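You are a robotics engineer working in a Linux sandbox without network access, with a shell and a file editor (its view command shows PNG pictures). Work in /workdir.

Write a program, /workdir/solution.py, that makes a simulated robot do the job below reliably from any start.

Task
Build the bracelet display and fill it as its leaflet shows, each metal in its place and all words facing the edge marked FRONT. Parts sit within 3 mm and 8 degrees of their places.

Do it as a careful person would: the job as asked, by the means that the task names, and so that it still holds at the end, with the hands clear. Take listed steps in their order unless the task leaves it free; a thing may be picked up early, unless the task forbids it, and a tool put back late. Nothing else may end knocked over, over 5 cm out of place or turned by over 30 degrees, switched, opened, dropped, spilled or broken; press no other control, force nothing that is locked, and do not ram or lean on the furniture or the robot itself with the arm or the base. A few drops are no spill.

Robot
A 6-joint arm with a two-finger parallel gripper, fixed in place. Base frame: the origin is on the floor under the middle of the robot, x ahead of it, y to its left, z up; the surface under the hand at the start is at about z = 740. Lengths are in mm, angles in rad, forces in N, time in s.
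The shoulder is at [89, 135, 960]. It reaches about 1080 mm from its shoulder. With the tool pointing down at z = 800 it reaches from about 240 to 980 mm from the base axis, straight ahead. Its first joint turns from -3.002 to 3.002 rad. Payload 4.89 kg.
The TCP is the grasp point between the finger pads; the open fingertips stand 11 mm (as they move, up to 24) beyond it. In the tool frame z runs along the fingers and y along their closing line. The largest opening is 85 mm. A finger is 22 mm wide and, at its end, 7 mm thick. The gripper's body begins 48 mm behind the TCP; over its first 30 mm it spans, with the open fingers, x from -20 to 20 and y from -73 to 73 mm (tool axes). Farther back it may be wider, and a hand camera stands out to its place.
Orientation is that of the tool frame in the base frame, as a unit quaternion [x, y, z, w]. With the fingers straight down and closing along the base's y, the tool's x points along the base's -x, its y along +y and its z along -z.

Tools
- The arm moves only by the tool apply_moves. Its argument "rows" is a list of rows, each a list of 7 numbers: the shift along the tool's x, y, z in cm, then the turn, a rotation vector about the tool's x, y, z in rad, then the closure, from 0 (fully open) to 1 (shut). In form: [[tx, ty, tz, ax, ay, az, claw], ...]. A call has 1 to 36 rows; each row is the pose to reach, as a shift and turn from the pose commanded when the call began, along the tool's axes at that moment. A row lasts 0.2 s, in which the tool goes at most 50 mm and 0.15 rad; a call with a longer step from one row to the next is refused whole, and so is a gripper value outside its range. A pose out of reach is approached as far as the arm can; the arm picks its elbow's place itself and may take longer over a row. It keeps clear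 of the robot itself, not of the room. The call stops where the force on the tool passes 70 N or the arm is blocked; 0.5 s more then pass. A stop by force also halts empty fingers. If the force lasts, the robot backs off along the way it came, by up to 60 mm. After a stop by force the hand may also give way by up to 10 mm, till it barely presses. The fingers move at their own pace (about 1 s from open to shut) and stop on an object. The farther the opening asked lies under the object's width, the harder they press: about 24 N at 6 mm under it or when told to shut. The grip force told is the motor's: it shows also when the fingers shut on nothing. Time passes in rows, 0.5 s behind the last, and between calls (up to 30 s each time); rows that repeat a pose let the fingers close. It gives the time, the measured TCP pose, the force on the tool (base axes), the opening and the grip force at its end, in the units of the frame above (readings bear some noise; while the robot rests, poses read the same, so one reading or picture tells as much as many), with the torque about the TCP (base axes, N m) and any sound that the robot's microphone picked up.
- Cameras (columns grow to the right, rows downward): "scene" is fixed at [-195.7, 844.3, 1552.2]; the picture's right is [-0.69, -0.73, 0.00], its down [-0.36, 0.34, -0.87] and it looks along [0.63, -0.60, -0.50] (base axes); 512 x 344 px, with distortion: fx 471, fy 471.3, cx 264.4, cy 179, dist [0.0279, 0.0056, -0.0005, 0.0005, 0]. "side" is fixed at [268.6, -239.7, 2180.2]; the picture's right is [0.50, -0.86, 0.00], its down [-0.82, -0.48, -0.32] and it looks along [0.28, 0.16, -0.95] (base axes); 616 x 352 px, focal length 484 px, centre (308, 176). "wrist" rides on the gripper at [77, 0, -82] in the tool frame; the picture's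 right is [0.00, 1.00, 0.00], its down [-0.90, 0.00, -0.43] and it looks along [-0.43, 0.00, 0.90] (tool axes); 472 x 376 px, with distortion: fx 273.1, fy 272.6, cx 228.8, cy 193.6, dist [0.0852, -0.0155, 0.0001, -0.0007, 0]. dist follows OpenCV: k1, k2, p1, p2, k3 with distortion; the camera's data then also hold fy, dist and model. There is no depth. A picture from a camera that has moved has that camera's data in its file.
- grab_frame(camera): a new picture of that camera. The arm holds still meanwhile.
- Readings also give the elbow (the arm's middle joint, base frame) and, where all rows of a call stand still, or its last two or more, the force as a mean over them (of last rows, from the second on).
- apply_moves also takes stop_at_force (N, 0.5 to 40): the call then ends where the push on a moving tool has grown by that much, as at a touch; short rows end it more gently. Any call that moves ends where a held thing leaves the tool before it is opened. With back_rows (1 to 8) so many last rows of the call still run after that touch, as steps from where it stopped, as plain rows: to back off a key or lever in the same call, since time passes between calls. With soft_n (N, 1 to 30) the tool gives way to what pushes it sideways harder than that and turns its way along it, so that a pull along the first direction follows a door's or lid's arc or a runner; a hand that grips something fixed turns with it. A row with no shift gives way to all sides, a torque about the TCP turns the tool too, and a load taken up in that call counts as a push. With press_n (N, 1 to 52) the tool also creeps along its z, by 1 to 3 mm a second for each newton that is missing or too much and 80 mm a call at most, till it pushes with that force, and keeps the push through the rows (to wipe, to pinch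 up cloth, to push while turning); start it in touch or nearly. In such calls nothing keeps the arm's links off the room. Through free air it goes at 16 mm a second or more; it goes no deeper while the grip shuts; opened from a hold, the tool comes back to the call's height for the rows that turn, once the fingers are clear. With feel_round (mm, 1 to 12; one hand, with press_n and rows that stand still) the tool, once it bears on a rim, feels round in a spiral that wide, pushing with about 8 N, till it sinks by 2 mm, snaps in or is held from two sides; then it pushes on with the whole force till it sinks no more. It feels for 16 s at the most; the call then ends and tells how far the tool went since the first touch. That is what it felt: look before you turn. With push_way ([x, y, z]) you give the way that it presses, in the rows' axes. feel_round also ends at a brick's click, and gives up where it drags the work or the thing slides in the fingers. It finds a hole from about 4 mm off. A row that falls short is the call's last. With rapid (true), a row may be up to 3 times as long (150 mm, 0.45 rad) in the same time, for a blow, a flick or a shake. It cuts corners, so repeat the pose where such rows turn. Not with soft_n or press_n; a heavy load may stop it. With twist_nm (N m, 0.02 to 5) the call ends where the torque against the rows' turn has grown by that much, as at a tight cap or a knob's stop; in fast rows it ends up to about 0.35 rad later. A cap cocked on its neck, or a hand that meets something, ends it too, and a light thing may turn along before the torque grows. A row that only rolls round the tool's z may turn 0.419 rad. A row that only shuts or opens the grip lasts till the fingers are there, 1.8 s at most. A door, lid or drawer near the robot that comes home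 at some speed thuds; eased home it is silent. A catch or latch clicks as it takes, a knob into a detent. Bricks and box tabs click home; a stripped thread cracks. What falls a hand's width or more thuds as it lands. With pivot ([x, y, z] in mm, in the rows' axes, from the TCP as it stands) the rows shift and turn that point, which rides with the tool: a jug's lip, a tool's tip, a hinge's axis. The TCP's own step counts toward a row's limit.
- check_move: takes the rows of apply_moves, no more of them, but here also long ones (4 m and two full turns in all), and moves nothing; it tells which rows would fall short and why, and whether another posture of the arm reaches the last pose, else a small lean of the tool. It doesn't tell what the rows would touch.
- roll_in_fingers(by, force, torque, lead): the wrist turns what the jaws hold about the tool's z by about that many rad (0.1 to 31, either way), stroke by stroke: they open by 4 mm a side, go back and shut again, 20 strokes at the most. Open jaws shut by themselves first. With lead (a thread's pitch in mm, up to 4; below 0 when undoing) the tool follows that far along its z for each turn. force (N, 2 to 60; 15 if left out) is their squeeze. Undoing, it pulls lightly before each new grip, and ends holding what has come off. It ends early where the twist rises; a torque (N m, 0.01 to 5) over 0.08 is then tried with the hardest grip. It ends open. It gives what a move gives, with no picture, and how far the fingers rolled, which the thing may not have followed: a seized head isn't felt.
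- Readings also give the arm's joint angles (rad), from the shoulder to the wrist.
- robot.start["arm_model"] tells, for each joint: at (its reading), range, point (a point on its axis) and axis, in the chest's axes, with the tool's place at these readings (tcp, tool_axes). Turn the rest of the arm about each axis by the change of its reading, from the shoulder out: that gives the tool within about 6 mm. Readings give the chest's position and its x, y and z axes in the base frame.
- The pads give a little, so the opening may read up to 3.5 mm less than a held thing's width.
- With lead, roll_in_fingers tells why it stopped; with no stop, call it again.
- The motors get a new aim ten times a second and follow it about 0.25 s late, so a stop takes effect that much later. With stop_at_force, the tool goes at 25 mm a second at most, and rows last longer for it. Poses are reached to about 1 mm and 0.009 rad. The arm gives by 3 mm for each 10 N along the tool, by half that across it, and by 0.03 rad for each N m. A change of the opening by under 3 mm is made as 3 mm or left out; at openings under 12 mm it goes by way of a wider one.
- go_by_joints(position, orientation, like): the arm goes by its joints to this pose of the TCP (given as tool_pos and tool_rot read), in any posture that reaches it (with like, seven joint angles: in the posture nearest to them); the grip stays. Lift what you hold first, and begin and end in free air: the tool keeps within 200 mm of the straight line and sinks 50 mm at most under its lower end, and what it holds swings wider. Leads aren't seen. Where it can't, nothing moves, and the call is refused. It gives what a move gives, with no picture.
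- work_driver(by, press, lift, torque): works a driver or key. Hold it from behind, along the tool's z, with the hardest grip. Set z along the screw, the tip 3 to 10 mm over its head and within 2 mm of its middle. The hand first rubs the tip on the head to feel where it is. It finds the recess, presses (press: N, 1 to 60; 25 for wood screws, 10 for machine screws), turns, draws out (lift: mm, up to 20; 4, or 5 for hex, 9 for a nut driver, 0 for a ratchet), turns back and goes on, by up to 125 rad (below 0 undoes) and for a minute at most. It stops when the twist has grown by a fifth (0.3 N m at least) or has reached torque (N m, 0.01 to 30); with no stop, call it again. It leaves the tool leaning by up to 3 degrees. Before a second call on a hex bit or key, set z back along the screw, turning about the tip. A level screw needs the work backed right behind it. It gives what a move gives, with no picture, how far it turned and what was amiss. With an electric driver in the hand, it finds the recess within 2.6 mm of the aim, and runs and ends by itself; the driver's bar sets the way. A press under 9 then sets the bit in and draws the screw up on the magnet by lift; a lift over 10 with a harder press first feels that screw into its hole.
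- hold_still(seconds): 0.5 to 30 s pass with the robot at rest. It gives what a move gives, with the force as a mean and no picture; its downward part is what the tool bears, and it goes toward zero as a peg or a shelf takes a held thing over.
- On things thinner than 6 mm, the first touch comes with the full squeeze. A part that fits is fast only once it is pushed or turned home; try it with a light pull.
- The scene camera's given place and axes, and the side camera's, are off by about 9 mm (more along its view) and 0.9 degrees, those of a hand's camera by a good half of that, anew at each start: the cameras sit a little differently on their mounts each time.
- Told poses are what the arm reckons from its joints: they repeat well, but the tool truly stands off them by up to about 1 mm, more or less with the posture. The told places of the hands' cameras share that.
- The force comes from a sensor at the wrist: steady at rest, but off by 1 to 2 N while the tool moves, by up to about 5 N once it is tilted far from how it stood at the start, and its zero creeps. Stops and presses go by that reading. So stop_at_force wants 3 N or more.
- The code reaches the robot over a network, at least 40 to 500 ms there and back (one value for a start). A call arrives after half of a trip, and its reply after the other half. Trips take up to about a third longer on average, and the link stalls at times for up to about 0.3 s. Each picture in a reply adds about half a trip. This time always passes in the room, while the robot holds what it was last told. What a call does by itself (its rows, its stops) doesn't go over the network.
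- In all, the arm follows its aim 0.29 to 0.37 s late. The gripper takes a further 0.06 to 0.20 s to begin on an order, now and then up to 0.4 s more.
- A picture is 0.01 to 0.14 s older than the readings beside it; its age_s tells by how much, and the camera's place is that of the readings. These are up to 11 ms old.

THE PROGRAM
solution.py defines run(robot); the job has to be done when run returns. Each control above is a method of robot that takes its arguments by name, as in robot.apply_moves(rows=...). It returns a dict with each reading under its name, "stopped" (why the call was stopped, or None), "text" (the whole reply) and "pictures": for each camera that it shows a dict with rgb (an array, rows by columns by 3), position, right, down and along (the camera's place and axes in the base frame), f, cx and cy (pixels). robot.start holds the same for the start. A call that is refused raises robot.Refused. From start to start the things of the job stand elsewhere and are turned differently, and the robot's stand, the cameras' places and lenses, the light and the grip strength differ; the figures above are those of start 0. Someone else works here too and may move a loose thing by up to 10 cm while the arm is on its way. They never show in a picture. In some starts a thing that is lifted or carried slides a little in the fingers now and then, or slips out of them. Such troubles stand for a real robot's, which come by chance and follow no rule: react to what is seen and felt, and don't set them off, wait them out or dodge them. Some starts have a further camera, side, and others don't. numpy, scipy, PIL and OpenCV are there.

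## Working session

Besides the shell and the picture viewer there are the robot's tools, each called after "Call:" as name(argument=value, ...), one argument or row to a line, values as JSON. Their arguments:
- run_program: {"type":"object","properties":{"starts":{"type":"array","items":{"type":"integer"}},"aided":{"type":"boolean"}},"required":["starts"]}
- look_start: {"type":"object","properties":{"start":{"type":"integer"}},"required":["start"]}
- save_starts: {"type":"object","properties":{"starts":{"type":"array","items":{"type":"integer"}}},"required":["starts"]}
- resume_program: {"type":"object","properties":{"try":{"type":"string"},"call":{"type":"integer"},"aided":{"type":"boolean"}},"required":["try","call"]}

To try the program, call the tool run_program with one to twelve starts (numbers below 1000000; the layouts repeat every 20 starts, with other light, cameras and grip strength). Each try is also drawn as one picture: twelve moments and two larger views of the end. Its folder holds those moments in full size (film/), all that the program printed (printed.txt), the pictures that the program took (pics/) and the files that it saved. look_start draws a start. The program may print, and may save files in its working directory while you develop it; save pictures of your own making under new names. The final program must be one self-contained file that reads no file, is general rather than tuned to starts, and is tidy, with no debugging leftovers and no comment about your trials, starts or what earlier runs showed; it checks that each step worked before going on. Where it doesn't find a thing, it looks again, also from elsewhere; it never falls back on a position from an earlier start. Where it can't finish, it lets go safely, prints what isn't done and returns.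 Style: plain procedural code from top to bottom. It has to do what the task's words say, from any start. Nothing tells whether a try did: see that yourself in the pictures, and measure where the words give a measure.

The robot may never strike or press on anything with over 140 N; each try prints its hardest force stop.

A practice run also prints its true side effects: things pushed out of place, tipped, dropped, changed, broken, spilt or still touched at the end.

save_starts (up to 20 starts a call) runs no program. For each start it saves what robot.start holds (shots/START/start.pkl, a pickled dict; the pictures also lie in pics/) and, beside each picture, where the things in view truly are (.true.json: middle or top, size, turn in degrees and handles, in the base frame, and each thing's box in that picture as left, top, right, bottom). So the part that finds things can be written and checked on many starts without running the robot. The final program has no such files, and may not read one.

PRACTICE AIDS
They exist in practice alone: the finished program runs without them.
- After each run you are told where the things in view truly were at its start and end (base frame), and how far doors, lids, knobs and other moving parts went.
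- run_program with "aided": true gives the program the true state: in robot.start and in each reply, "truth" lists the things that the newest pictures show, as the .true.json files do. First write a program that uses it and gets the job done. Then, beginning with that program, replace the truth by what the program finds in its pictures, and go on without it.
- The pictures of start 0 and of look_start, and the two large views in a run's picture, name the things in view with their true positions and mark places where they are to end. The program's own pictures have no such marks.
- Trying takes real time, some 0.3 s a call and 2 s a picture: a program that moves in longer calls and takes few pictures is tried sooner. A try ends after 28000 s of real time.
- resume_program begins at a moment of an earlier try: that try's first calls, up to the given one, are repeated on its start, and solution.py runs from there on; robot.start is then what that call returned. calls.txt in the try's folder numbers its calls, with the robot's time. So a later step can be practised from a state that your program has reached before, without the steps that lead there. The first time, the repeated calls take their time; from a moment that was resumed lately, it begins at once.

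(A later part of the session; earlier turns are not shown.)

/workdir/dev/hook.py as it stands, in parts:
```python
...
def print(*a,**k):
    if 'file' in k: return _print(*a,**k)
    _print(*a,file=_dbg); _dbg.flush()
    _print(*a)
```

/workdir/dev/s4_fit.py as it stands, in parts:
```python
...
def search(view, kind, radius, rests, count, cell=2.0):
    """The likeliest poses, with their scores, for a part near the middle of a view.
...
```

```bash
cd /workdir/runs; ls -la 015_*; cat 015_start9/dbg.txt | head -150; cat /workdir/dev/dbg.py
```

```text
015_start2:
total 1544
drwxr-xr-x  2 agent agent    4096 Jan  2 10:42 .
drwxr-xr-x 66 agent agent    4096 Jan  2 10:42 ..
-rw-r--r--  1 agent agent    6783 Jan  1  1970 calls.txt
-rw-r--r--  1 agent agent    5736 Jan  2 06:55 dbg.txt
-rw-r--r--  1 agent agent 1358580 Jan  1  1970 film.png
-rw-r--r--  1 agent agent     609 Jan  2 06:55 printed.txt
-rw-r--r--  1 agent agent   71736 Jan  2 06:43 solution.py
-rw-r--r--  1 agent agent   87698 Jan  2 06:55 state.pkl
-rw-r--r--  1 agent agent   25334 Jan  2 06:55 trace.txt

015_start4:
total 1692
drwxr-xr-x  2 agent agent    4096 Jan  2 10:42 .
drwxr-xr-x 66 agent agent    4096 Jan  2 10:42 ..
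-rw-r--r--  1 agent agent   21422 Jan  1  1970 calls.txt
-rw-r--r--  1 agent agent   15939 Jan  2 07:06 dbg.txt
-rw-r--r--  1 agent agent 1464081 Jan  1  1970 film.png
-rw-r--r--  1 agent agent      41 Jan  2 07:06 printed.txt
-rw-r--r--  1 agent agent   71736 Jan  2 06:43 solution.py
-rw-r--r--  1 agent agent   52974 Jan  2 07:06 state.pkl
-rw-r--r--  1 agent agent   85323 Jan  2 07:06 trace.txt

015_start7:
total 1692
drwxr-xr-x  2 agent agent    4096 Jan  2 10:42 .
drwxr-xr-x 66 agent agent    4096 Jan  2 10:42 ..
-rw-r--r--  1 agent agent   29499 Jan  1  1970 calls.txt
-rw-r--r--  1 agent agent   19355 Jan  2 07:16 dbg.txt
-rw-r--r--  1 agent agent 1421876 Jan  1  1970 film.png
-rw-r--r--  1 agent agent      23 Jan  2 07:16 printed.txt
-rw-r--r--  1 agent agent   71736 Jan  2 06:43 solution.py
-rw-r--r--  1 agent agent   46122 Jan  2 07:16 state.pkl
-rw-r--r--  1 agent agent  115334 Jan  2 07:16 trace.txt

015_start9:
total 1648
drwxr-xr-x  2 agent agent    4096 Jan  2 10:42 .
drwxr-xr-x 66 agent agent    4096 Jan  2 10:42 ..
-rw-r--r--  1 agent agent   10805 Jan  1  1970 calls.txt
-rw-r--r--  1 agent agent    7969 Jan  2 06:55 dbg.txt
-rw-r--r--  1 agent agent 1487429 Jan  1  1970 film.png
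-rw-r--r--  1 agent agent     574 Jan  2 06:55 printed.txt
-rw-r--r--  1 agent agent   71736 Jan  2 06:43 solution.py
-rw-r--r--  1 agent agent   42391 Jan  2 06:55 state.pkl
-rw-r--r--  1 agent agent   41470 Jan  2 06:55 trace.txt
[6] plinth 0.76 522.3 497.7 740.0 | -51.9 -0.0 0.0
[8] wall 0.49 leaflet 1.67 877.0 38.7 740.0 | 44.6 0.0 0.0
[14] found board 0.66 745.9 286.1 739.9 | 135.0 0.0 0.0
[14] found former 0.84 770.9 311.0 747.9 | 135.0 0.0 -0.0
[14] found former 0.83 756.9 424.1 747.8 | 135.3 0.0 0.0
[14] found former 0.83 855.1 354.0 748.0 | 75.7 0.0 0.0
[14] found former 0.83 848.6 231.8 748.0 | 68.1 0.0 0.0
[14] found former 0.81 707.3 374.7 747.8 | 135.2 0.0 0.0
[14] found former 0.63 940.5 302.2 745.4 | 129.9 1.5 13.5
[14] found cuff 0.73 488.5 285.6 740.0 | -106.3 -0.0 0.0
[14] found cuff 0.62 585.1 144.5 740.1 | -104.5 -0.0 -0.0
[14] found cuff 0.53 721.4 261.6 748.1 | -44.6 -0.0 -0.0
[14] found cuff 0.53 657.8 325.2 748.0 | -45.1 -0.0 -0.0
[14] found cuff 0.52 671.7 212.1 748.1 | -45.0 -0.0 -0.0
[14] found cuff 0.51 785.0 198.0 748.1 | -45.2 0.0 -0.0
[14]   metals co[ 0.85 -0.37] al[-0.03  0.04] br[ 0.52 -1.19] al[0.   0.03] br[ 0.48 -0.95] co[ 1.06 -0.52]
[17] found tray 0.46 304.7 730.3 739.9 | 142.5 -0.0 0.0
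[17] found side 0.61 354.6 795.9 763.9 | 52.5 -0.0 -0.0
[17] found side 0.56 380.2 829.2 763.9 | 52.6 -0.0 0.0
[17] found step 0.58 237.6 643.1 757.9 | 142.5 -0.0 -0.0
[17] found step 0.55 286.6 706.7 758.0 | 142.5 -0.0 -0.0
[17] found sign 0.72 326.3 758.1 751.8 | 142.5 -0.0 0.0
[17]   metals co[ 0.85 -0.37] al[-0.03  0.04] br[ 0.52 -1.19] al[0.   0.03] br[ 0.48 -0.95] co[ 1.06 -0.52]
[17] == left side 354.6 795.9 763.9 | 52.5 -0.0 -0.0
[19]   display 0.71 d -0.3 -0.2 0.2 | -0.0 0.0 0.0
[21]   refit side 0.62 d -0.6 -0.0 -0.0 | -0.1 0.0 0.0
[21]   grasp merit 5.0 room 7.0 w 10 0.0 22.0 68.5 | 90.0 0.0 0.0
[22]   refit side 0.60 d 0.1 0.0 0.0 | 0.0 -0.0 -0.0
[23]   hold 0.54 10.1 0.4 0.8 0.1 | 0.1 0.0 0.0
[24]   hold 0.60 10.1 -0.0 0.0 0.0 | 0.1 0.0 0.0
[24]   down 0 0 stopped in row 21: d 0.2 0.2 -0.1 | -0.0 -0.2 0.2
[26]   display 0.44 d 0.5 -0.1 0.1 | -0.1 0.0 0.0
[26]   refit side 0.61 d -0.0 -0.2 0.0 | 0.1 -0.0 -0.0
[26]   placed True d -1.0 0.3 -0.2 | 0.2 0.2 0.1
[26] == right side 380.2 829.2 763.9 | 52.6 -0.0 0.0
[28]   display 0.75 d -0.5 0.0 0.1 | 0.1 -0.0 0.0
[30]   refit side 0.55 d -0.6 0.0 -0.0 | -0.2 -0.0 0.0
[30]   grasp merit 5.0 room 50.0 w 10 0.0 22.0 68.5 | 90.0 0.0 0.0
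[31]   refit side 0.54 d -0.1 0.0 0.0 | 0.0 -0.0 0.0
[32]   hold 0.52 10.1 0.2 0.7 0.2 | 0.1 0.0 -0.0
[33]   hold 0.34 10.1 0.5 -0.0 -10.1 | -0.0 -0.0 0.0
[33]   down 0 0 stopped in row 10: d 0.1 0.3 10.9 | -0.0 0.1 0.4
[34]   hold 0.48 10.1 -0.3 0.0 -8.9 | 0.0 -0.0 -0.0
[34]   down 0 0 stopped in row 21: d 0.4 0.2 0.5 | -0.0 -0.2 0.1
[36]   display 0.53 d -0.0 -0.1 0.0 | -0.2 -0.0 -0.0
[36]   refit side 0.62 d 0.6 -0.3 -1.1 | 0.1 -0.2 -0.2
[36]   placed True d 0.3 0.9 -0.7 | 0.3 -0.1 0.0
[36] == lower step 237.6 643.1 757.9 | 142.5 -0.0 -0.0
[38]   display 0.32 d 1.0 0.4 -0.1 | 0.1 0.0 0.0
[42]   display 0.57 d 0.4 -0.0 -0.6 | -0.2 -0.0 -0.0
[44]   refit step 0.11 d -0.2 0.2 0.1 | 0.5 0.0 0.0
[48]   refit step 0.25 d -2.7 1.0 0.1 | 0.1 0.0 0.0
[48]   refit step 0.17 d 0.9 2.0 -0.0 | -0.3 0.0 0.0
[48] found step 0.57 235.8 636.4 757.9 | 139.1 -0.0 -0.0
[48] found step 0.54 288.2 696.9 758.0 | 139.2 -0.0 -0.0
[48]   refit sign 0.21 d 0.3 0.2 0.2 | 0.3 -0.0 0.0
[48] found sign 0.63 330.8 746.1 751.8 | 139.1 0.0 0.0
[48]   metals co[ 0.85 -0.37] al[-0.03  0.04] br[ 0.52 -1.19] al[0.   0.03] br[ 0.48 -0.95] co[ 1.06 -0.52]
[48] == lower step 288.2 696.9 758.0 | 139.2 -0.0 -0.0
[50]   display 0.48 d 0.4 0.3 -0.1 | 0.0 0.0 0.0
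[52]   refit step 0.54 d 0.2 -0.2 -0.1 | -0.2 -0.1 -2.1
[52]   grasp merit 5.0 room 5.9 w 54 0.0 0.0 20.9 | 0.0 0.0 0.0
[53]   refit step 0.52 d -0.0 0.4 0.1 | 0.1 0.0 2.1
[54]   hold 0.30 53.8 0.0 0.8 0.0 | -0.1 0.0 0.0
[55]   hold 0.40 53.8 0.0 0.2 0.0 | -0.1 -0.0 0.0
[55]   down 0 0 stopped in row 16: d 0.0 -0.1 0.0 | 0.1 -0.0 0.3
[57]   display 0.47 d -0.0 -0.0 0.0 | 0.0 0.0 0.0
[57]   refit step 0.44 d -0.1 -0.3 -0.0 | 0.2 -0.0 -0.0
[57]   placed True d -0.2 0.3 -0.0 | 0.4 -0.0 0.3
[57] == upper step 235.8 636.4 757.9 | 139.1 -0.0 -0.0
[59]   display 0.65 d -0.1 -0.1 0.2 | -0.0 0.0 0.0
[61]   refit step 0.50 d 0.2 -0.2 -0.3 | 0.0 -0.1 -1.6
[61]   grasp merit 5.0 room 35.4 w 54 0.0 0.0 20.9 | 0.0 0.0 0.0
[62]   refit step 0.52 d 0.0 0.0 0.1 | 0.0 -0.0 -0.3
[63]   hold 0.44 53.8 -0.5 0.7 -0.6 | -0.0 0.0 -0.0
The step slipped out of the fingers.
[67]   display 0.55 d -0.2 -0.2 -0.1 | 0.0 -0.0 0.0
[67]   refit former 0.85 d -0.3 0.2 0.1 | -0.5 -0.0 0.0
[67]   refit former 0.84 d -0.2 0.3 0.2 | -1.1 -0.0 -0.0
[67]   refit former 0.85 d -0.2 -0.3 0.1 | -0.4 -0.0 -0.0
[67]   refit former 0.85 d -0.2 0.3 0.2 | -1.0 -0.0 -0.0
[67]   refit cuff 0.52 d 0.2 -0.2 -0.1 | 0.7 0.0 0.0
[67]   refit cuff 0.50 d 0.4 -0.3 0.0 | -0.2 0.0 -0.0
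[67]   refit cuff 0.49 d 0.1 -0.1 -0.1 | -0.4 0.0 0.0
[67] hunt 0.74 458.1 646.6 744.9 | 49.0 0.1 -174.0
[67] == upper step 458.1 646.6 744.9 | 49.0 0.1 -174.0
[72]   refit step 0.57 d -0.3 -0.1 -1.8 | -0.0 -0.5 -2.3
[72]   refit sign 0.70 d -0.0 0.0 0.2 | -0.0 0.0 0.0
[72]   metals co[ 0.85 -0.37] al[-0.03  0.04] br[ 0.52 -1.19] al[0.   0.03] br[ 0.48 -0.95] co[ 1.06 -0.52]
[72] == upper step 457.9 646.4 746.7 | 49.1 0.6 -176.2
[77]   refit step 0.56 d -0.6 0.1 -1.1 | 0.0 -0.1 -0.5
[77]   refit sign 0.70 d 0.1 0.0 0.0 | 0.0 0.0 -0.0
[77]   metals co[ 0.85 -0.37] al[-0.03  0.04] br[ 0.52 -1.19] al[0.   0.03] br[ 0.48 -0.95] co[ 1.06 -0.52]
[77] == upper step 457.7 645.8 747.8 | 49.1 0.7 -176.7
[82]   refit step 0.55 d 0.1 -0.2 0.0 | -0.1 -0.1 -0.1
[82]   refit sign 0.69 d -0.0 -0.1 -0.1 | -0.0 -0.0 -0.0
[82]   metals co[ 0.85 -0.37] al[-0.03  0.04] br[ 0.52 -1.19] al[0.   0.03] br[ 0.48 -0.95] co[ 1.06 -0.52]
[82] == upper step 457.6 646.0 747.8 | 49.2 0.8 -176.8
[87]   refit step 0.57 d 0.4 0.0 0.5 | 0.0 0.1 0.2
[87]   refit sign 0.67 d -0.0 0.1 0.0 | 0.0 0.0 -0.0
[87]   metals co[ 0.85 -0.37] al[-0.03  0.04] br[ 0.52 -1.19] al[0.   0.03] br[ 0.48 -0.95] co[ 1.06 -0.52]
[87] == upper step 457.8 646.2 747.3 | 49.1 0.7 -176.6
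[92]   refit step 0.57 d -0.4 0.0 -0.6 | -0.0 -0.0 -0.3
[92]   refit sign 0.70 d 0.0 0.1 0.0 | -0.0 -0.0 0.0
[92]   metals co[ 0.85 -0.37] al[-0.03  0.04] br[ 0.52 -1.19] al[0.   0.03] br[ 0.48 -0.95] co[ 1.06 -0.52]
[92] == upper step 457.7 645.9 747.9 | 49.1 0.7 -176.9
[97]   refit step 0.56 d 0.3 0.0 0.4 | -0.0 -0.0 0.3
[97]   refit sign 0.70 d 0.0 0.0 -0.0 | -0.0 -0.0 0.0
[97]   metals co[ 0.85 -0.37] al[-0.03  0.04] br[ 0.52 -1.19] al[0.   0.03] br[ 0.48 -0.95] co[ 1.06 -0.52]
[97] == upper step 457.8 646.1 747.6 | 49.2 0.8 -176.7
[102]   refit step 0.56 d -0.1 0.1 -0.1 | 0.0 -0.1 -0.2
[102]   refit sign 0.70 d 0.0 -0.1 -0.0 | 0.0 0.0 -0.0
[102]   metals co[ 0.85 -0.37] al[-0.03  0.04] br[ 0.52 -1.19] al[0.   0.03] br[ 0.48 -0.95] co[ 1.06 -0.52]
[102] == upper step 457.9 645.9 747.6 | 49.2 0.9 -176.9
[107]   refit step 0.54 d -0.1 -0.2 0.2 | 0.0 0.3 -0.1
[107]   refit sign 0.70 d -0.0 0.2 0.1 | -0.0 -0.0 0.0
[107]   metals co[ 0.85 -0.37] al[-0.03  0.04] br[ 0.52 -1.19] al[0.   0.03] br[ 0.48 -0.95] co[ 1.06 -0.52]
[107] == upper step 457.7 646.0 747.5 | 49.1 0.6 -177.0
[112]   refit step 0.57 d 0.3 0.0 -0.0 | -0.0 -0.2 0.5
[112]   refit sign 0.70 d 0.1 -0.1 0.1 | 0.0 0.0 0.0
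[112]   metals co[ 0.85 -0.37] al[-0.03  0.04] br[ 0.52 -1.19] al[0.   0.03] br[ 0.48 -0.95] co[ 1.06 -0.52]
[116]   display 0.49 d -0.2 0.2 -0.1 | 0.0 -0.0 -0.0
[116]   refit step 0.43 d 0.2 -0.3 0.3 | -0.0 0.0 0.0
[116]   final lower step True d 0.1 0.0 0.3 | 0.4 -0.0 0.3
Not done: upper step; left former of the lower step; middle former of the lower step; right former of the lower step; left former of the upper step; middle former of the upper step; right former of the upper step; aluminium cuff on the left former of the lower step; aluminium cuff on the middle former of the upper step; brass cuff on the middle former of the lower step; brass cuff on the right former of the upper step; copper cuff on the right former of the lower step; copper cuff on the left former of the upper step; sign
cpu 152
import pickle,sys,json,glob,os
import numpy as np,cv2
np.set_printoptions(precision=2,suppress=True,linewidth=170)
def overlay(G,view,items,sc=2,grip=False,miss=False,rot=True):
    im=cv2.resize(view['rgb'][:,:,::-1].copy(),None,fx=sc,fy=sc,interpolation=cv2.INTER_CUBIC)
    for i,(sh,T) in enumerate(items):
        rows,px,n,w=G['visible_edges'](view,sh,T,[x for j,x in enumerate(items) if j!=i])
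        for p,ww in zip(px,w): cv2.circle(im,tuple(int(v) for v in np.round(((p+.5)*sc-.5)*8)),6,(0,255,0) if ww>.5 else (255,255,0),-1,cv2.LINE_AA,3)
    if grip:
        for b in G['gripper_boxes'](view['opening']):
            c=np.array([[b[i,0],b[j,1],b[k,2]] for i in (0,1) for j in (0,1) for k in (0,1)])
            p=G['project'](view,G['transform'](view['tool'],c))[0]
            cv2.polylines(im,[cv2.convexHull(np.int32((p+.5)*sc))],True,(0,0,255),1)
    return im[::-1,::-1].copy() if rot else im
def grid(ims,cols,f):
    ims=list(ims); h=max(i.shape[0] for i in ims); w=max(i.shape[1] for i in ims)
    ims=[cv2.copyMakeBorder(i,0,h-i.shape[0],0,w-i.shape[1],0) for i in ims]
    while len(ims)%cols: ims.append(np.zeros_like(ims[0]))
    cv2.imwrite(f,np.vstack([np.hstack(ims[i:i+cols]) for i in range(0,len(ims),cols)]))
def source(*names):
    G={}
    for n in names: exec(compile(open(f'/workdir/dev/{n}.py').read(),n,'exec'),G)
    return G
def views_of(G,run):
    L=pickle.load(open(f'{run}/log.pkl','rb'))
    for e in L:
        e['image']=cv2.GaussianBlur(400*(np.asarray(e['rgb'],np.float32)/255)**2.2,(0,0),0.6)
        e.setdefault('held',[])
        if int(os.path.basename(run.rstrip('/'))[:3])<=8: e['centre']=e['centre']-.5
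    return L
def survey_run(s): return sorted(glob.glob(f'/workdir/runs/00[678]_start{s}'))[0]
def truth_of(s):
    return json.load(open(f'/workdir/shots/{s}/pics/000_scene.true.json'))['things']
```

View /workdir/runs/015_start9/film.png

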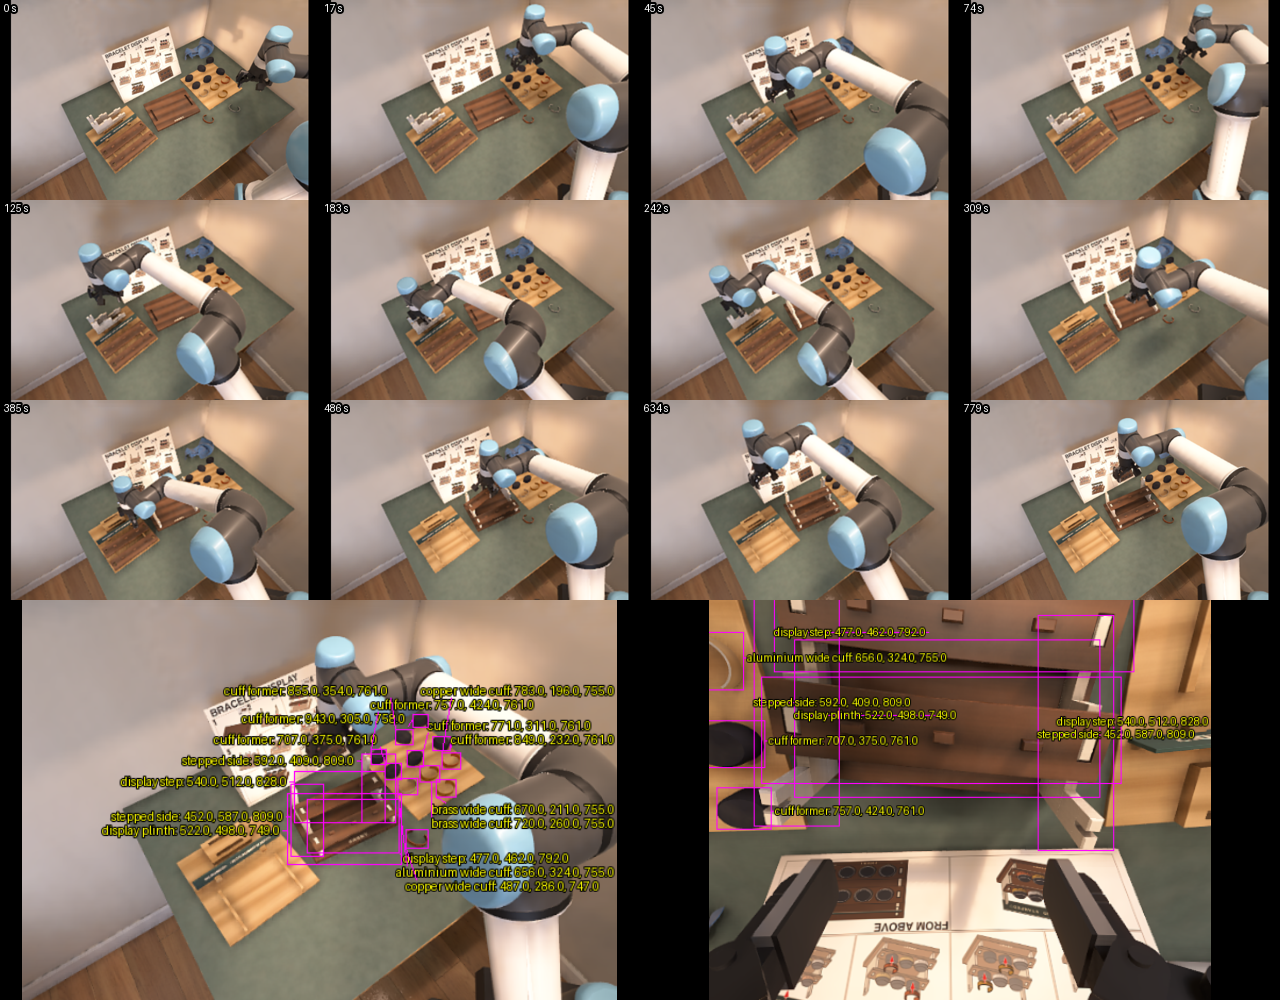

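```bash
cd /workdir/runs; grep -n "left the tool" -B7 -A2 015_start9/trace.txt | cut -c1-260; echo; grep -n "left the tool" -B7 -A2 015_start2/trace.txt | cut -c1-260; echo; grep -l "left the tool" */trace.txt; ls -la 012_start*/log.pkl 011*/log.pkl
```

```text
262-263 creep<pick<place_part 8 {'stop_at_force': 5} 471.5 [235.5, 637.1, 778.8] [0.1, 0.1, 0.5] [-0.02, 0.0, 0.01] 62.0 0.1 
263-264 grip<pick<place_part 1  473.5 [236.0, 636.1, 779.1] [0.0, 0.1, 0.3] [0.0, 0.01, 0.02] 53.8 31.8 {'mean force': [-0.08, 0.09, 0.53]}
264-265 look 63
265-266 creep<pick<place_part 9 {'stop_at_force': 20} 476.4 [235.5, 636.6, 798.7] [0.1, 0.0, -1.3] [0.0, -0.01, 0.01] 53.8 31.5 
266-267 <genexpr><follow<move 1  477.6 [235.3, 636.5, 801.1] [0.0, 0.3, -1.6] [-0.03, -0.01, -0.01] 53.8 31.5 
267-268 <genexpr><follow<travel 36  485.6 [515.6, 521.5, 916.5] [-0.5, 0.3, -0.8] [-0.05, -0.1, -0.01] 53.8 31.1 
268-269 <genexpr><follow<travel 8  487.9 [539.7, 511.0, 915.9] [-0.2, 0.3, -0.7] [-0.04, -0.07, 0.02] 53.8 31.0 
269:270 <genexpr><follow<move 3  489.2 [539.9, 511.3, 865.6] [-0.4, -0.1, 0.0] [0.01, -0.08, 0.01] 37.8 1.2 {'stopped': 'stopped in row 3: the held thing left the tool; the commanded pose is now the measured one', 'stopped in row 3': 'the held thing left the t
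270-271 <genexpr><follow<move 5  491.0 [539.8, 511.0, 945.3] [0.2, -0.1, -0.3] [0.0, 0.0, 0.01] 0.0 25.6 
271-272 grip<hunt<do_job 1  493.1 [539.8, 511.1, 945.2] [0.2, -0.3, -0.6] [0.04, 0.0, 0.01] 84.2 0.0 {'mean force': [0.14, -0.14, -0.55]}

81-82 <genexpr><follow<move 1  200.9 [803.7, 236.5, 861.5] [-0.4, 0.5, 0.4] [-0.08, -0.06, -0.01] 23.6 0.0 
82-83 creep<pick<place_part 12 {'stop_at_force': 5} 204.2 [803.5, 237.0, 832.3] [0.4, -0.2, 0.8] [0.01, 0.07, 0.0] 23.6 0.1 
83-84 grip<pick<place_part 1  205.9 [803.4, 237.0, 832.3] [-0.3, -0.2, 0.4] [-0.02, -0.05, 0.01] 10.0 34.7 {'mean force': [0.0, -0.15, 0.67]}
84-85 look 23
85-86 creep<pick<place_part 8 {'stop_at_force': 20} 209.1 [803.6, 237.1, 852.8] [0.9, 0.8, -0.8] [-0.11, 0.12, -0.01] 10.0 34.8 
86-87 <genexpr><follow<move 2  210.8 [803.5, 237.0, 880.6] [0.2, 0.2, -0.7] [-0.04, 0.03, -0.02] 10.0 35.2 
87-88 <genexpr><follow<travel 36  218.9 [706.7, -41.8, 861.1] [0.7, 0.9, -0.3] [-0.13, 0.08, 0.0] 10.0 35.1 
88:89 <genexpr><follow<travel 28  223.8 [647.7, -213.6, 860.0] [-0.3, 0.6, 0.5] [-0.1, -0.04, -0.02] 0.0 27.9 {'stopped': 'stopped in row 21: the held thing left the tool; the commanded pose is now the measured one', 'stopped in row 21': 'the held thing left t
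89-90 <genexpr><follow<move 5  225.6 [647.5, -213.4, 939.5] [0.0, 0.6, -0.2] [-0.08, -0.01, 0.0] 0.0 28.1 
90-91 grip<hunt<do_job 1  227.9 [647.5, -213.4, 939.4] [0.0, 0.6, -0.3] [-0.08, -0.01, 0.0] 85.2 0.1 {'mean force': [-0.16, 0.42, -0.23]}

011_start1/trace.txt
011_start2/trace.txt
011_start3/trace.txt
012_start1/trace.txt
012_start2/trace.txt
012_start6/trace.txt
012_start9/trace.txt
015_start2/trace.txt
015_start9/trace.txt
-rw-r--r-- 1 agent agent 29458228 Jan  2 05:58 012_start2/log.pklls: cannot access '011*/log.pkl': No such file or directory
```

```bash
cd /workdir/runs; sed -n '/look 31/,/look 35/p' 015_start9/trace.txt | cut -c1-220; grep -n "== sign" -A14 015_start7/dbg.txt | head -50
```

```text
124 look 31
125 <genexpr><follow<move 1  242.3 [362.0, 842.1, 862.8] [-0.4, -0.3, 0.5] [0.05, -0.06, 0.03] 24.2 0.0 
126 <genexpr><follow<move 1  243.2 [363.0, 842.2, 862.9] [-0.3, -0.3, 0.4] [0.04, -0.05, 0.02] 24.2 0.0 
127 <genexpr><follow<move 1  244.2 [362.3, 842.1, 862.7] [-0.3, -0.3, -0.2] [0.02, -0.06, 0.02] 24.2 0.1 
128 creep<pick<place_part 13 {'stop_at_force': 5} 247.6 [362.1, 842.1, 832.4] [-0.1, -0.4, 0.6] [0.06, -0.04, 0.01] 24.2 0.0 
129 grip<pick<place_part 1  249.1 [362.2, 842.1, 832.5] [0.1, -0.4, 0.5] [0.07, -0.09, 0.04] 10.1 31.3 {'mean force': [-0.03, -0.36, 0.72]}
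130 look 32
131 creep<pick<place_part 9 {'stop_at_force': 20} 252.1 [361.9, 842.0, 852.4] [-0.2, -0.3, -0.2] [0.07, 0.02, 0.0] 10.1 12.8 
132 <genexpr><follow<move 1  253.2 [361.9, 842.0, 852.4] [0.0, -0.4, -0.9] [0.05, -0.04, 0.01] 10.1 31.5 
133 <genexpr><follow<travel 28  259.6 [608.5, 421.6, 859.6] [-0.8, 0.4, -0.2] [0.04, -0.08, 0.0] 10.1 32.3 
134 <genexpr><follow<move 1  260.5 [609.0, 421.8, 856.1] [0.0, -0.1, -0.5] [-0.02, 0.0, 0.0] 10.1 31.9 
135 look 33
136 <genexpr><follow<move 1  261.9 [609.1, 422.0, 853.3] [-0.3, 0.0, -0.1] [-0.02, -0.05, 0.01] 10.1 32.2 
137 <genexpr><follow<move 1  262.9 [609.1, 422.0, 853.3] [-0.1, 0.1, -0.2] [-0.04, -0.04, 0.01] 10.1 31.2 
138 <genexpr><follow<move 1  263.8 [608.1, 421.9, 854.0] [-0.1, -0.2, -0.6] [0.03, -0.04, 0.01] 10.1 31.7 
139 creep<lower<insert 26 {'stop_at_force': 4} 266.4 [608.7, 422.1, 847.7] [0.1, 0.6, 0.9] [-0.06, -0.01, 0.0] 10.1 31.1 {'stopped': "stopped in row 10: the force on the tool changed by as much as was asked; the commande
140 <genexpr><follow<move 4  268.0 [609.0, 420.9, 865.7] [-0.5, -0.2, -1.2] [0.03, -0.1, 0.01] 10.1 31.7 
141 <genexpr><follow<move 1  268.9 [608.9, 422.0, 866.4] [-0.3, -0.2, -1.1] [0.01, -0.05, 0.0] 10.1 31.6 
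142 look 34
143 <genexpr><follow<move 1  270.3 [609.0, 422.0, 862.8] [-0.3, -0.3, -0.5] [0.04, -0.03, 0.01] 10.1 31.7 
144 creep<lower<insert 26 {'stop_at_force': 4} 275.1 [609.3, 422.3, 846.2] [0.1, -0.1, 0.8] [-0.01, -0.01, 0.03] 10.1 32.2 {'stopped': "stopped in row 21: the force on the tool changed by as much as was asked; the comman
145 grip<release<place_part 1  276.5 [609.3, 422.3, 846.2] [-0.4, -0.1, 0.3] [0.01, -0.08, 0.01] 17.9 0.1 {'mean force': [-0.28, -0.18, 0.35]}
146 <genexpr><follow<move 7  278.6 [609.3, 422.2, 880.9] [-0.3, 0.0, -0.5] [0.0, -0.05, -0.01] 17.9 0.1 
147 <genexpr><follow<move 1  279.6 [609.1, 422.1, 886.1] [-0.2, -0.2, -0.5] [0.02, -0.05, 0.01] 17.9 0.0 
148 <genexpr><follow<travel 3  280.9 [629.4, 380.3, 886.3] [-0.1, 0.2, -0.3] [-0.03, -0.05, 0.02] 17.9 0.1 
149 <genexpr><follow<move 1  281.8 [629.2, 380.5, 886.2] [0.0, 0.3, -0.4] [-0.04, -0.02, 0.02] 17.9 0.1 
150 look 35
208:[166] == sign 248.6 757.0 751.8 | -46.2 -0.0 -0.0
209-[168]   display 0.48 d 0.5 -0.1 0.2 | 0.0 0.0 -0.0
210-[170]   refit sign 0.57 d 0.1 -0.1 0.0 | 0.1 0.3 -0.4
211-[170]   grasp merit 5.0 room 50.0 w 4 0.0 0.0 50.4 | 0.0 0.0 0.0
212-[171]   refit sign 0.53 d 0.1 0.4 0.1 | -0.0 -0.3 0.4
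213-[172]   hold 0.30 4.0 -0.0 0.4 -0.0 | 0.2 -0.0 0.0
214-[173]   hold 0.32 4.0 0.0 0.0 -7.6 | 0.1 0.0 0.0
215-[173]   down 0 0 None d 0.3 0.4 -8.1 | 0.0 -0.1 0.3
216-[174]   hold 0.34 4.0 -0.0 0.0 0.0 | 0.1 0.0 0.0
217-[174]   down 0 0 None d 0.0 0.4 -7.9 | 0.1 -0.1 0.3
218-[176]   display 0.53 d -0.2 -0.0 0.1 | -0.0 -0.0 -0.0
219-[177]   hold 0.32 4.0 0.0 -0.0 0.0 | 0.0 0.0 -0.0
220-[177]   down 0 0 None d 0.5 0.6 -7.4 | -0.1 0.1 0.2
221-[178]   hold 0.31 4.0 0.0 0.0 0.0 | -0.0 0.0 0.0
222-[178]   down 1.2 0 None d 1.1 0.8 -7.8 | -0.0 0.1 0.3
--
238:[189] == sign 492.6 522.6 864.4 | -44.3 -5.1 -5.3
239-[191]   display 0.54 d -0.2 0.2 -0.1 | -0.0 0.0 0.0
240-[193]   refit sign 0.48 d -0.4 -0.3 0.9 | 0.0 0.5 -0.2
241-[193]   grasp merit 4.4 room 50.0 w 4 0.0 0.0 50.4 | 0.0 0.0 0.0
242-[194]   refit sign 0.47 d -0.0 0.0 -0.0 | -0.0 -0.0 0.0
243-[195]   hold 0.43 4.4 0.0 0.3 -4.7 | 0.2 5.8 0.0
244-[196]   hold 0.32 4.0 0.0 0.5 0.0 | -0.1 0.0 0.0
245-[196]   down 0 0 stopped in row 12: d 1.1 0.1 15.1 | -0.2 0.4 -0.2
246-[197]   hold 0.32 4.0 -0.0 0.1 0.0 | 0.1 0.0 0.0
247-[197]   down 0 0 stopped in row 32: d -0.7 -0.0 -4.3 | 0.1 0.3 -0.0
248-[199]   display 0.48 d -0.0 0.1 -0.2 | 0.1 -0.0 0.0
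249-[199]   refit sign 0.54 d 2.9 0.2 3.4 | -0.2 -0.1 0.2
250-[199]   placed False d 2.8 0.6 -0.9 | -0.2 0.2 0.1
251-[203]   refit sign 0.62 d 0.5 -0.3 -0.0 | -0.0 -0.2 -0.2
252-[203]   metals br[ 0.37 -0.72] al[-0.06  0.01] co[ 0.79 -0.39] al[ 0.01 -0.06] br[ 0.48 -1.07] co[ 1.02 -0.52]
253:[203] == sign 494.9 520.9 854.4 | -43.8 0.0 -0.0
254-[205]   display 0.46 d 0.1 -0.1 -0.3 | 0.0 -0.0 0.0
255-[207]   refit sign 0.65 d -0.3 0.1 0.1 | 0.0 0.0 0.0
256-[207]   grasp merit 5.0 room 50.0 w 4 0.0 0.0 50.4 | 0.0 0.0 0.0
257-[208]   refit sign 0.61 d 0.0 -0.0 0.0 | 0.0 0.0 0.0
258-[209]   hold 0.37 4.0 0.2 0.9 -4.3 | -0.0 11.8 0.0
259-[210]   hold 0.31 4.0 -0.0 0.1 0.0 | 0.0 -0.0 0.0
260-[210]   down 0 0 stopped in row 9:  d 3.8 0.4 17.4 | 0.1 0.2 0.1
261-[211]   hold 0.29 4.0 -0.0 0.1 0.0 | 0.0 -0.0 0.0
262-[211]   down 0 0 stopped in row 31: d -1.1 0.5 -5.4 | 0.0 0.4 -0.2
263-[213]   display 0.42 d -0.0 -0.1 0.0 | 0.0 -0.0 -0.0
264-[213]   refit sign 0.25 d 0.4 -0.6 3.9 | 0.1 -0.9 -1.1
265-[213]   placed False d 0.1 0.9 -5.6 | -0.1 0.3 -0.3
266-[217]   refit sign 0.51 d -0.5 -0.5 4.9 | -0.1 -0.4 0.2
267-[217]   metals br[ 0.37 -0.72] al[-0.06  0.01] co[ 0.79 -0.39] al[ 0.01 -0.06] br[ 0.48 -1.07] co[ 1.02 -0.52]
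268:[217] == sign 492.1 523.4 854.3 | -43.7 -0.0 -0.0
269-[219]   display 0.44 d -0.0 -0.0 -0.1 | -0.0 -0.0 0.0
270-[221]   refit sign 0.58 d -0.6 -0.1 0.2 | -0.1 0.0 0.0
271-[221]   grasp merit 5.0 room 50.0 w 4 0.0 0.0 50.4 | 0.0 0.0 0.0
```

```bash
cd /workdir/runs; for r in 009_start3 010_start0 010_start3 011_start* 012_start* 015_start*; do python3 - $r <<'E'
import sys,re
r=sys.argv[1]
try: L=open(r+'/trace.txt').read().splitlines()
except: print(r,'none'); sys.exit()
picks=0; held=False; out=[]; 
for l in L:
    m=re.search(r'\] (\d+\.\d+) (\d+\.\d+) ',l[l.rfind('] ',0,l.find("{'stopped") if "{'stopped" in l else (l.find("{'mean") if "{'mean" in l else len(l))):]) if ']' in l else None
    if not m: continue
    w,f=float(m[1]),float(m[2])
    if not held and f>18 and w>2 and 'grip' in l: picks+=1; held=True; w0=w
    elif held and 'left the tool' in l: out.append(f'slip-out in carry {picks} (w {w0})'); held=False
    elif held and 'grip' in l and f<5: held=False
print(r,'carries',picks,out)
E
done
```

```text
009_start3 carries 4 []
010_start0 carries 6 []
010_start3 carries 1 []
011_start0 carries 17 []
011_start1 carries 14 ['slip-out in carry 14 (w 55.9)']
011_start2 carries 9 ['slip-out in carry 9 (w 39.6)']
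011_start3 carries 12 ['slip-out in carry 12 (w 52.0)']
012_start1 carries 18 ['slip-out in carry 3 (w 54.0)']
012_start2 carries 4 ['slip-out in carry 3 (w 54.1)']
012_start3 carries 16 []
012_start4 carries 8 []
012_start5 carries 17 []
012_start6 carries 18 ['slip-out in carry 5 (w 39.7)']
012_start7 carries 7 []
012_start8 carries 9 []
012_start9 carries 4 ['slip-out in carry 4 (w 53.8)']
015_start2 carries 2 ['slip-out in carry 1 (w 10.0)']
015_start4 carries 16 []
015_start7 carries 20 []
015_start9 carries 4 ['slip-out in carry 4 (w 53.8)']
```

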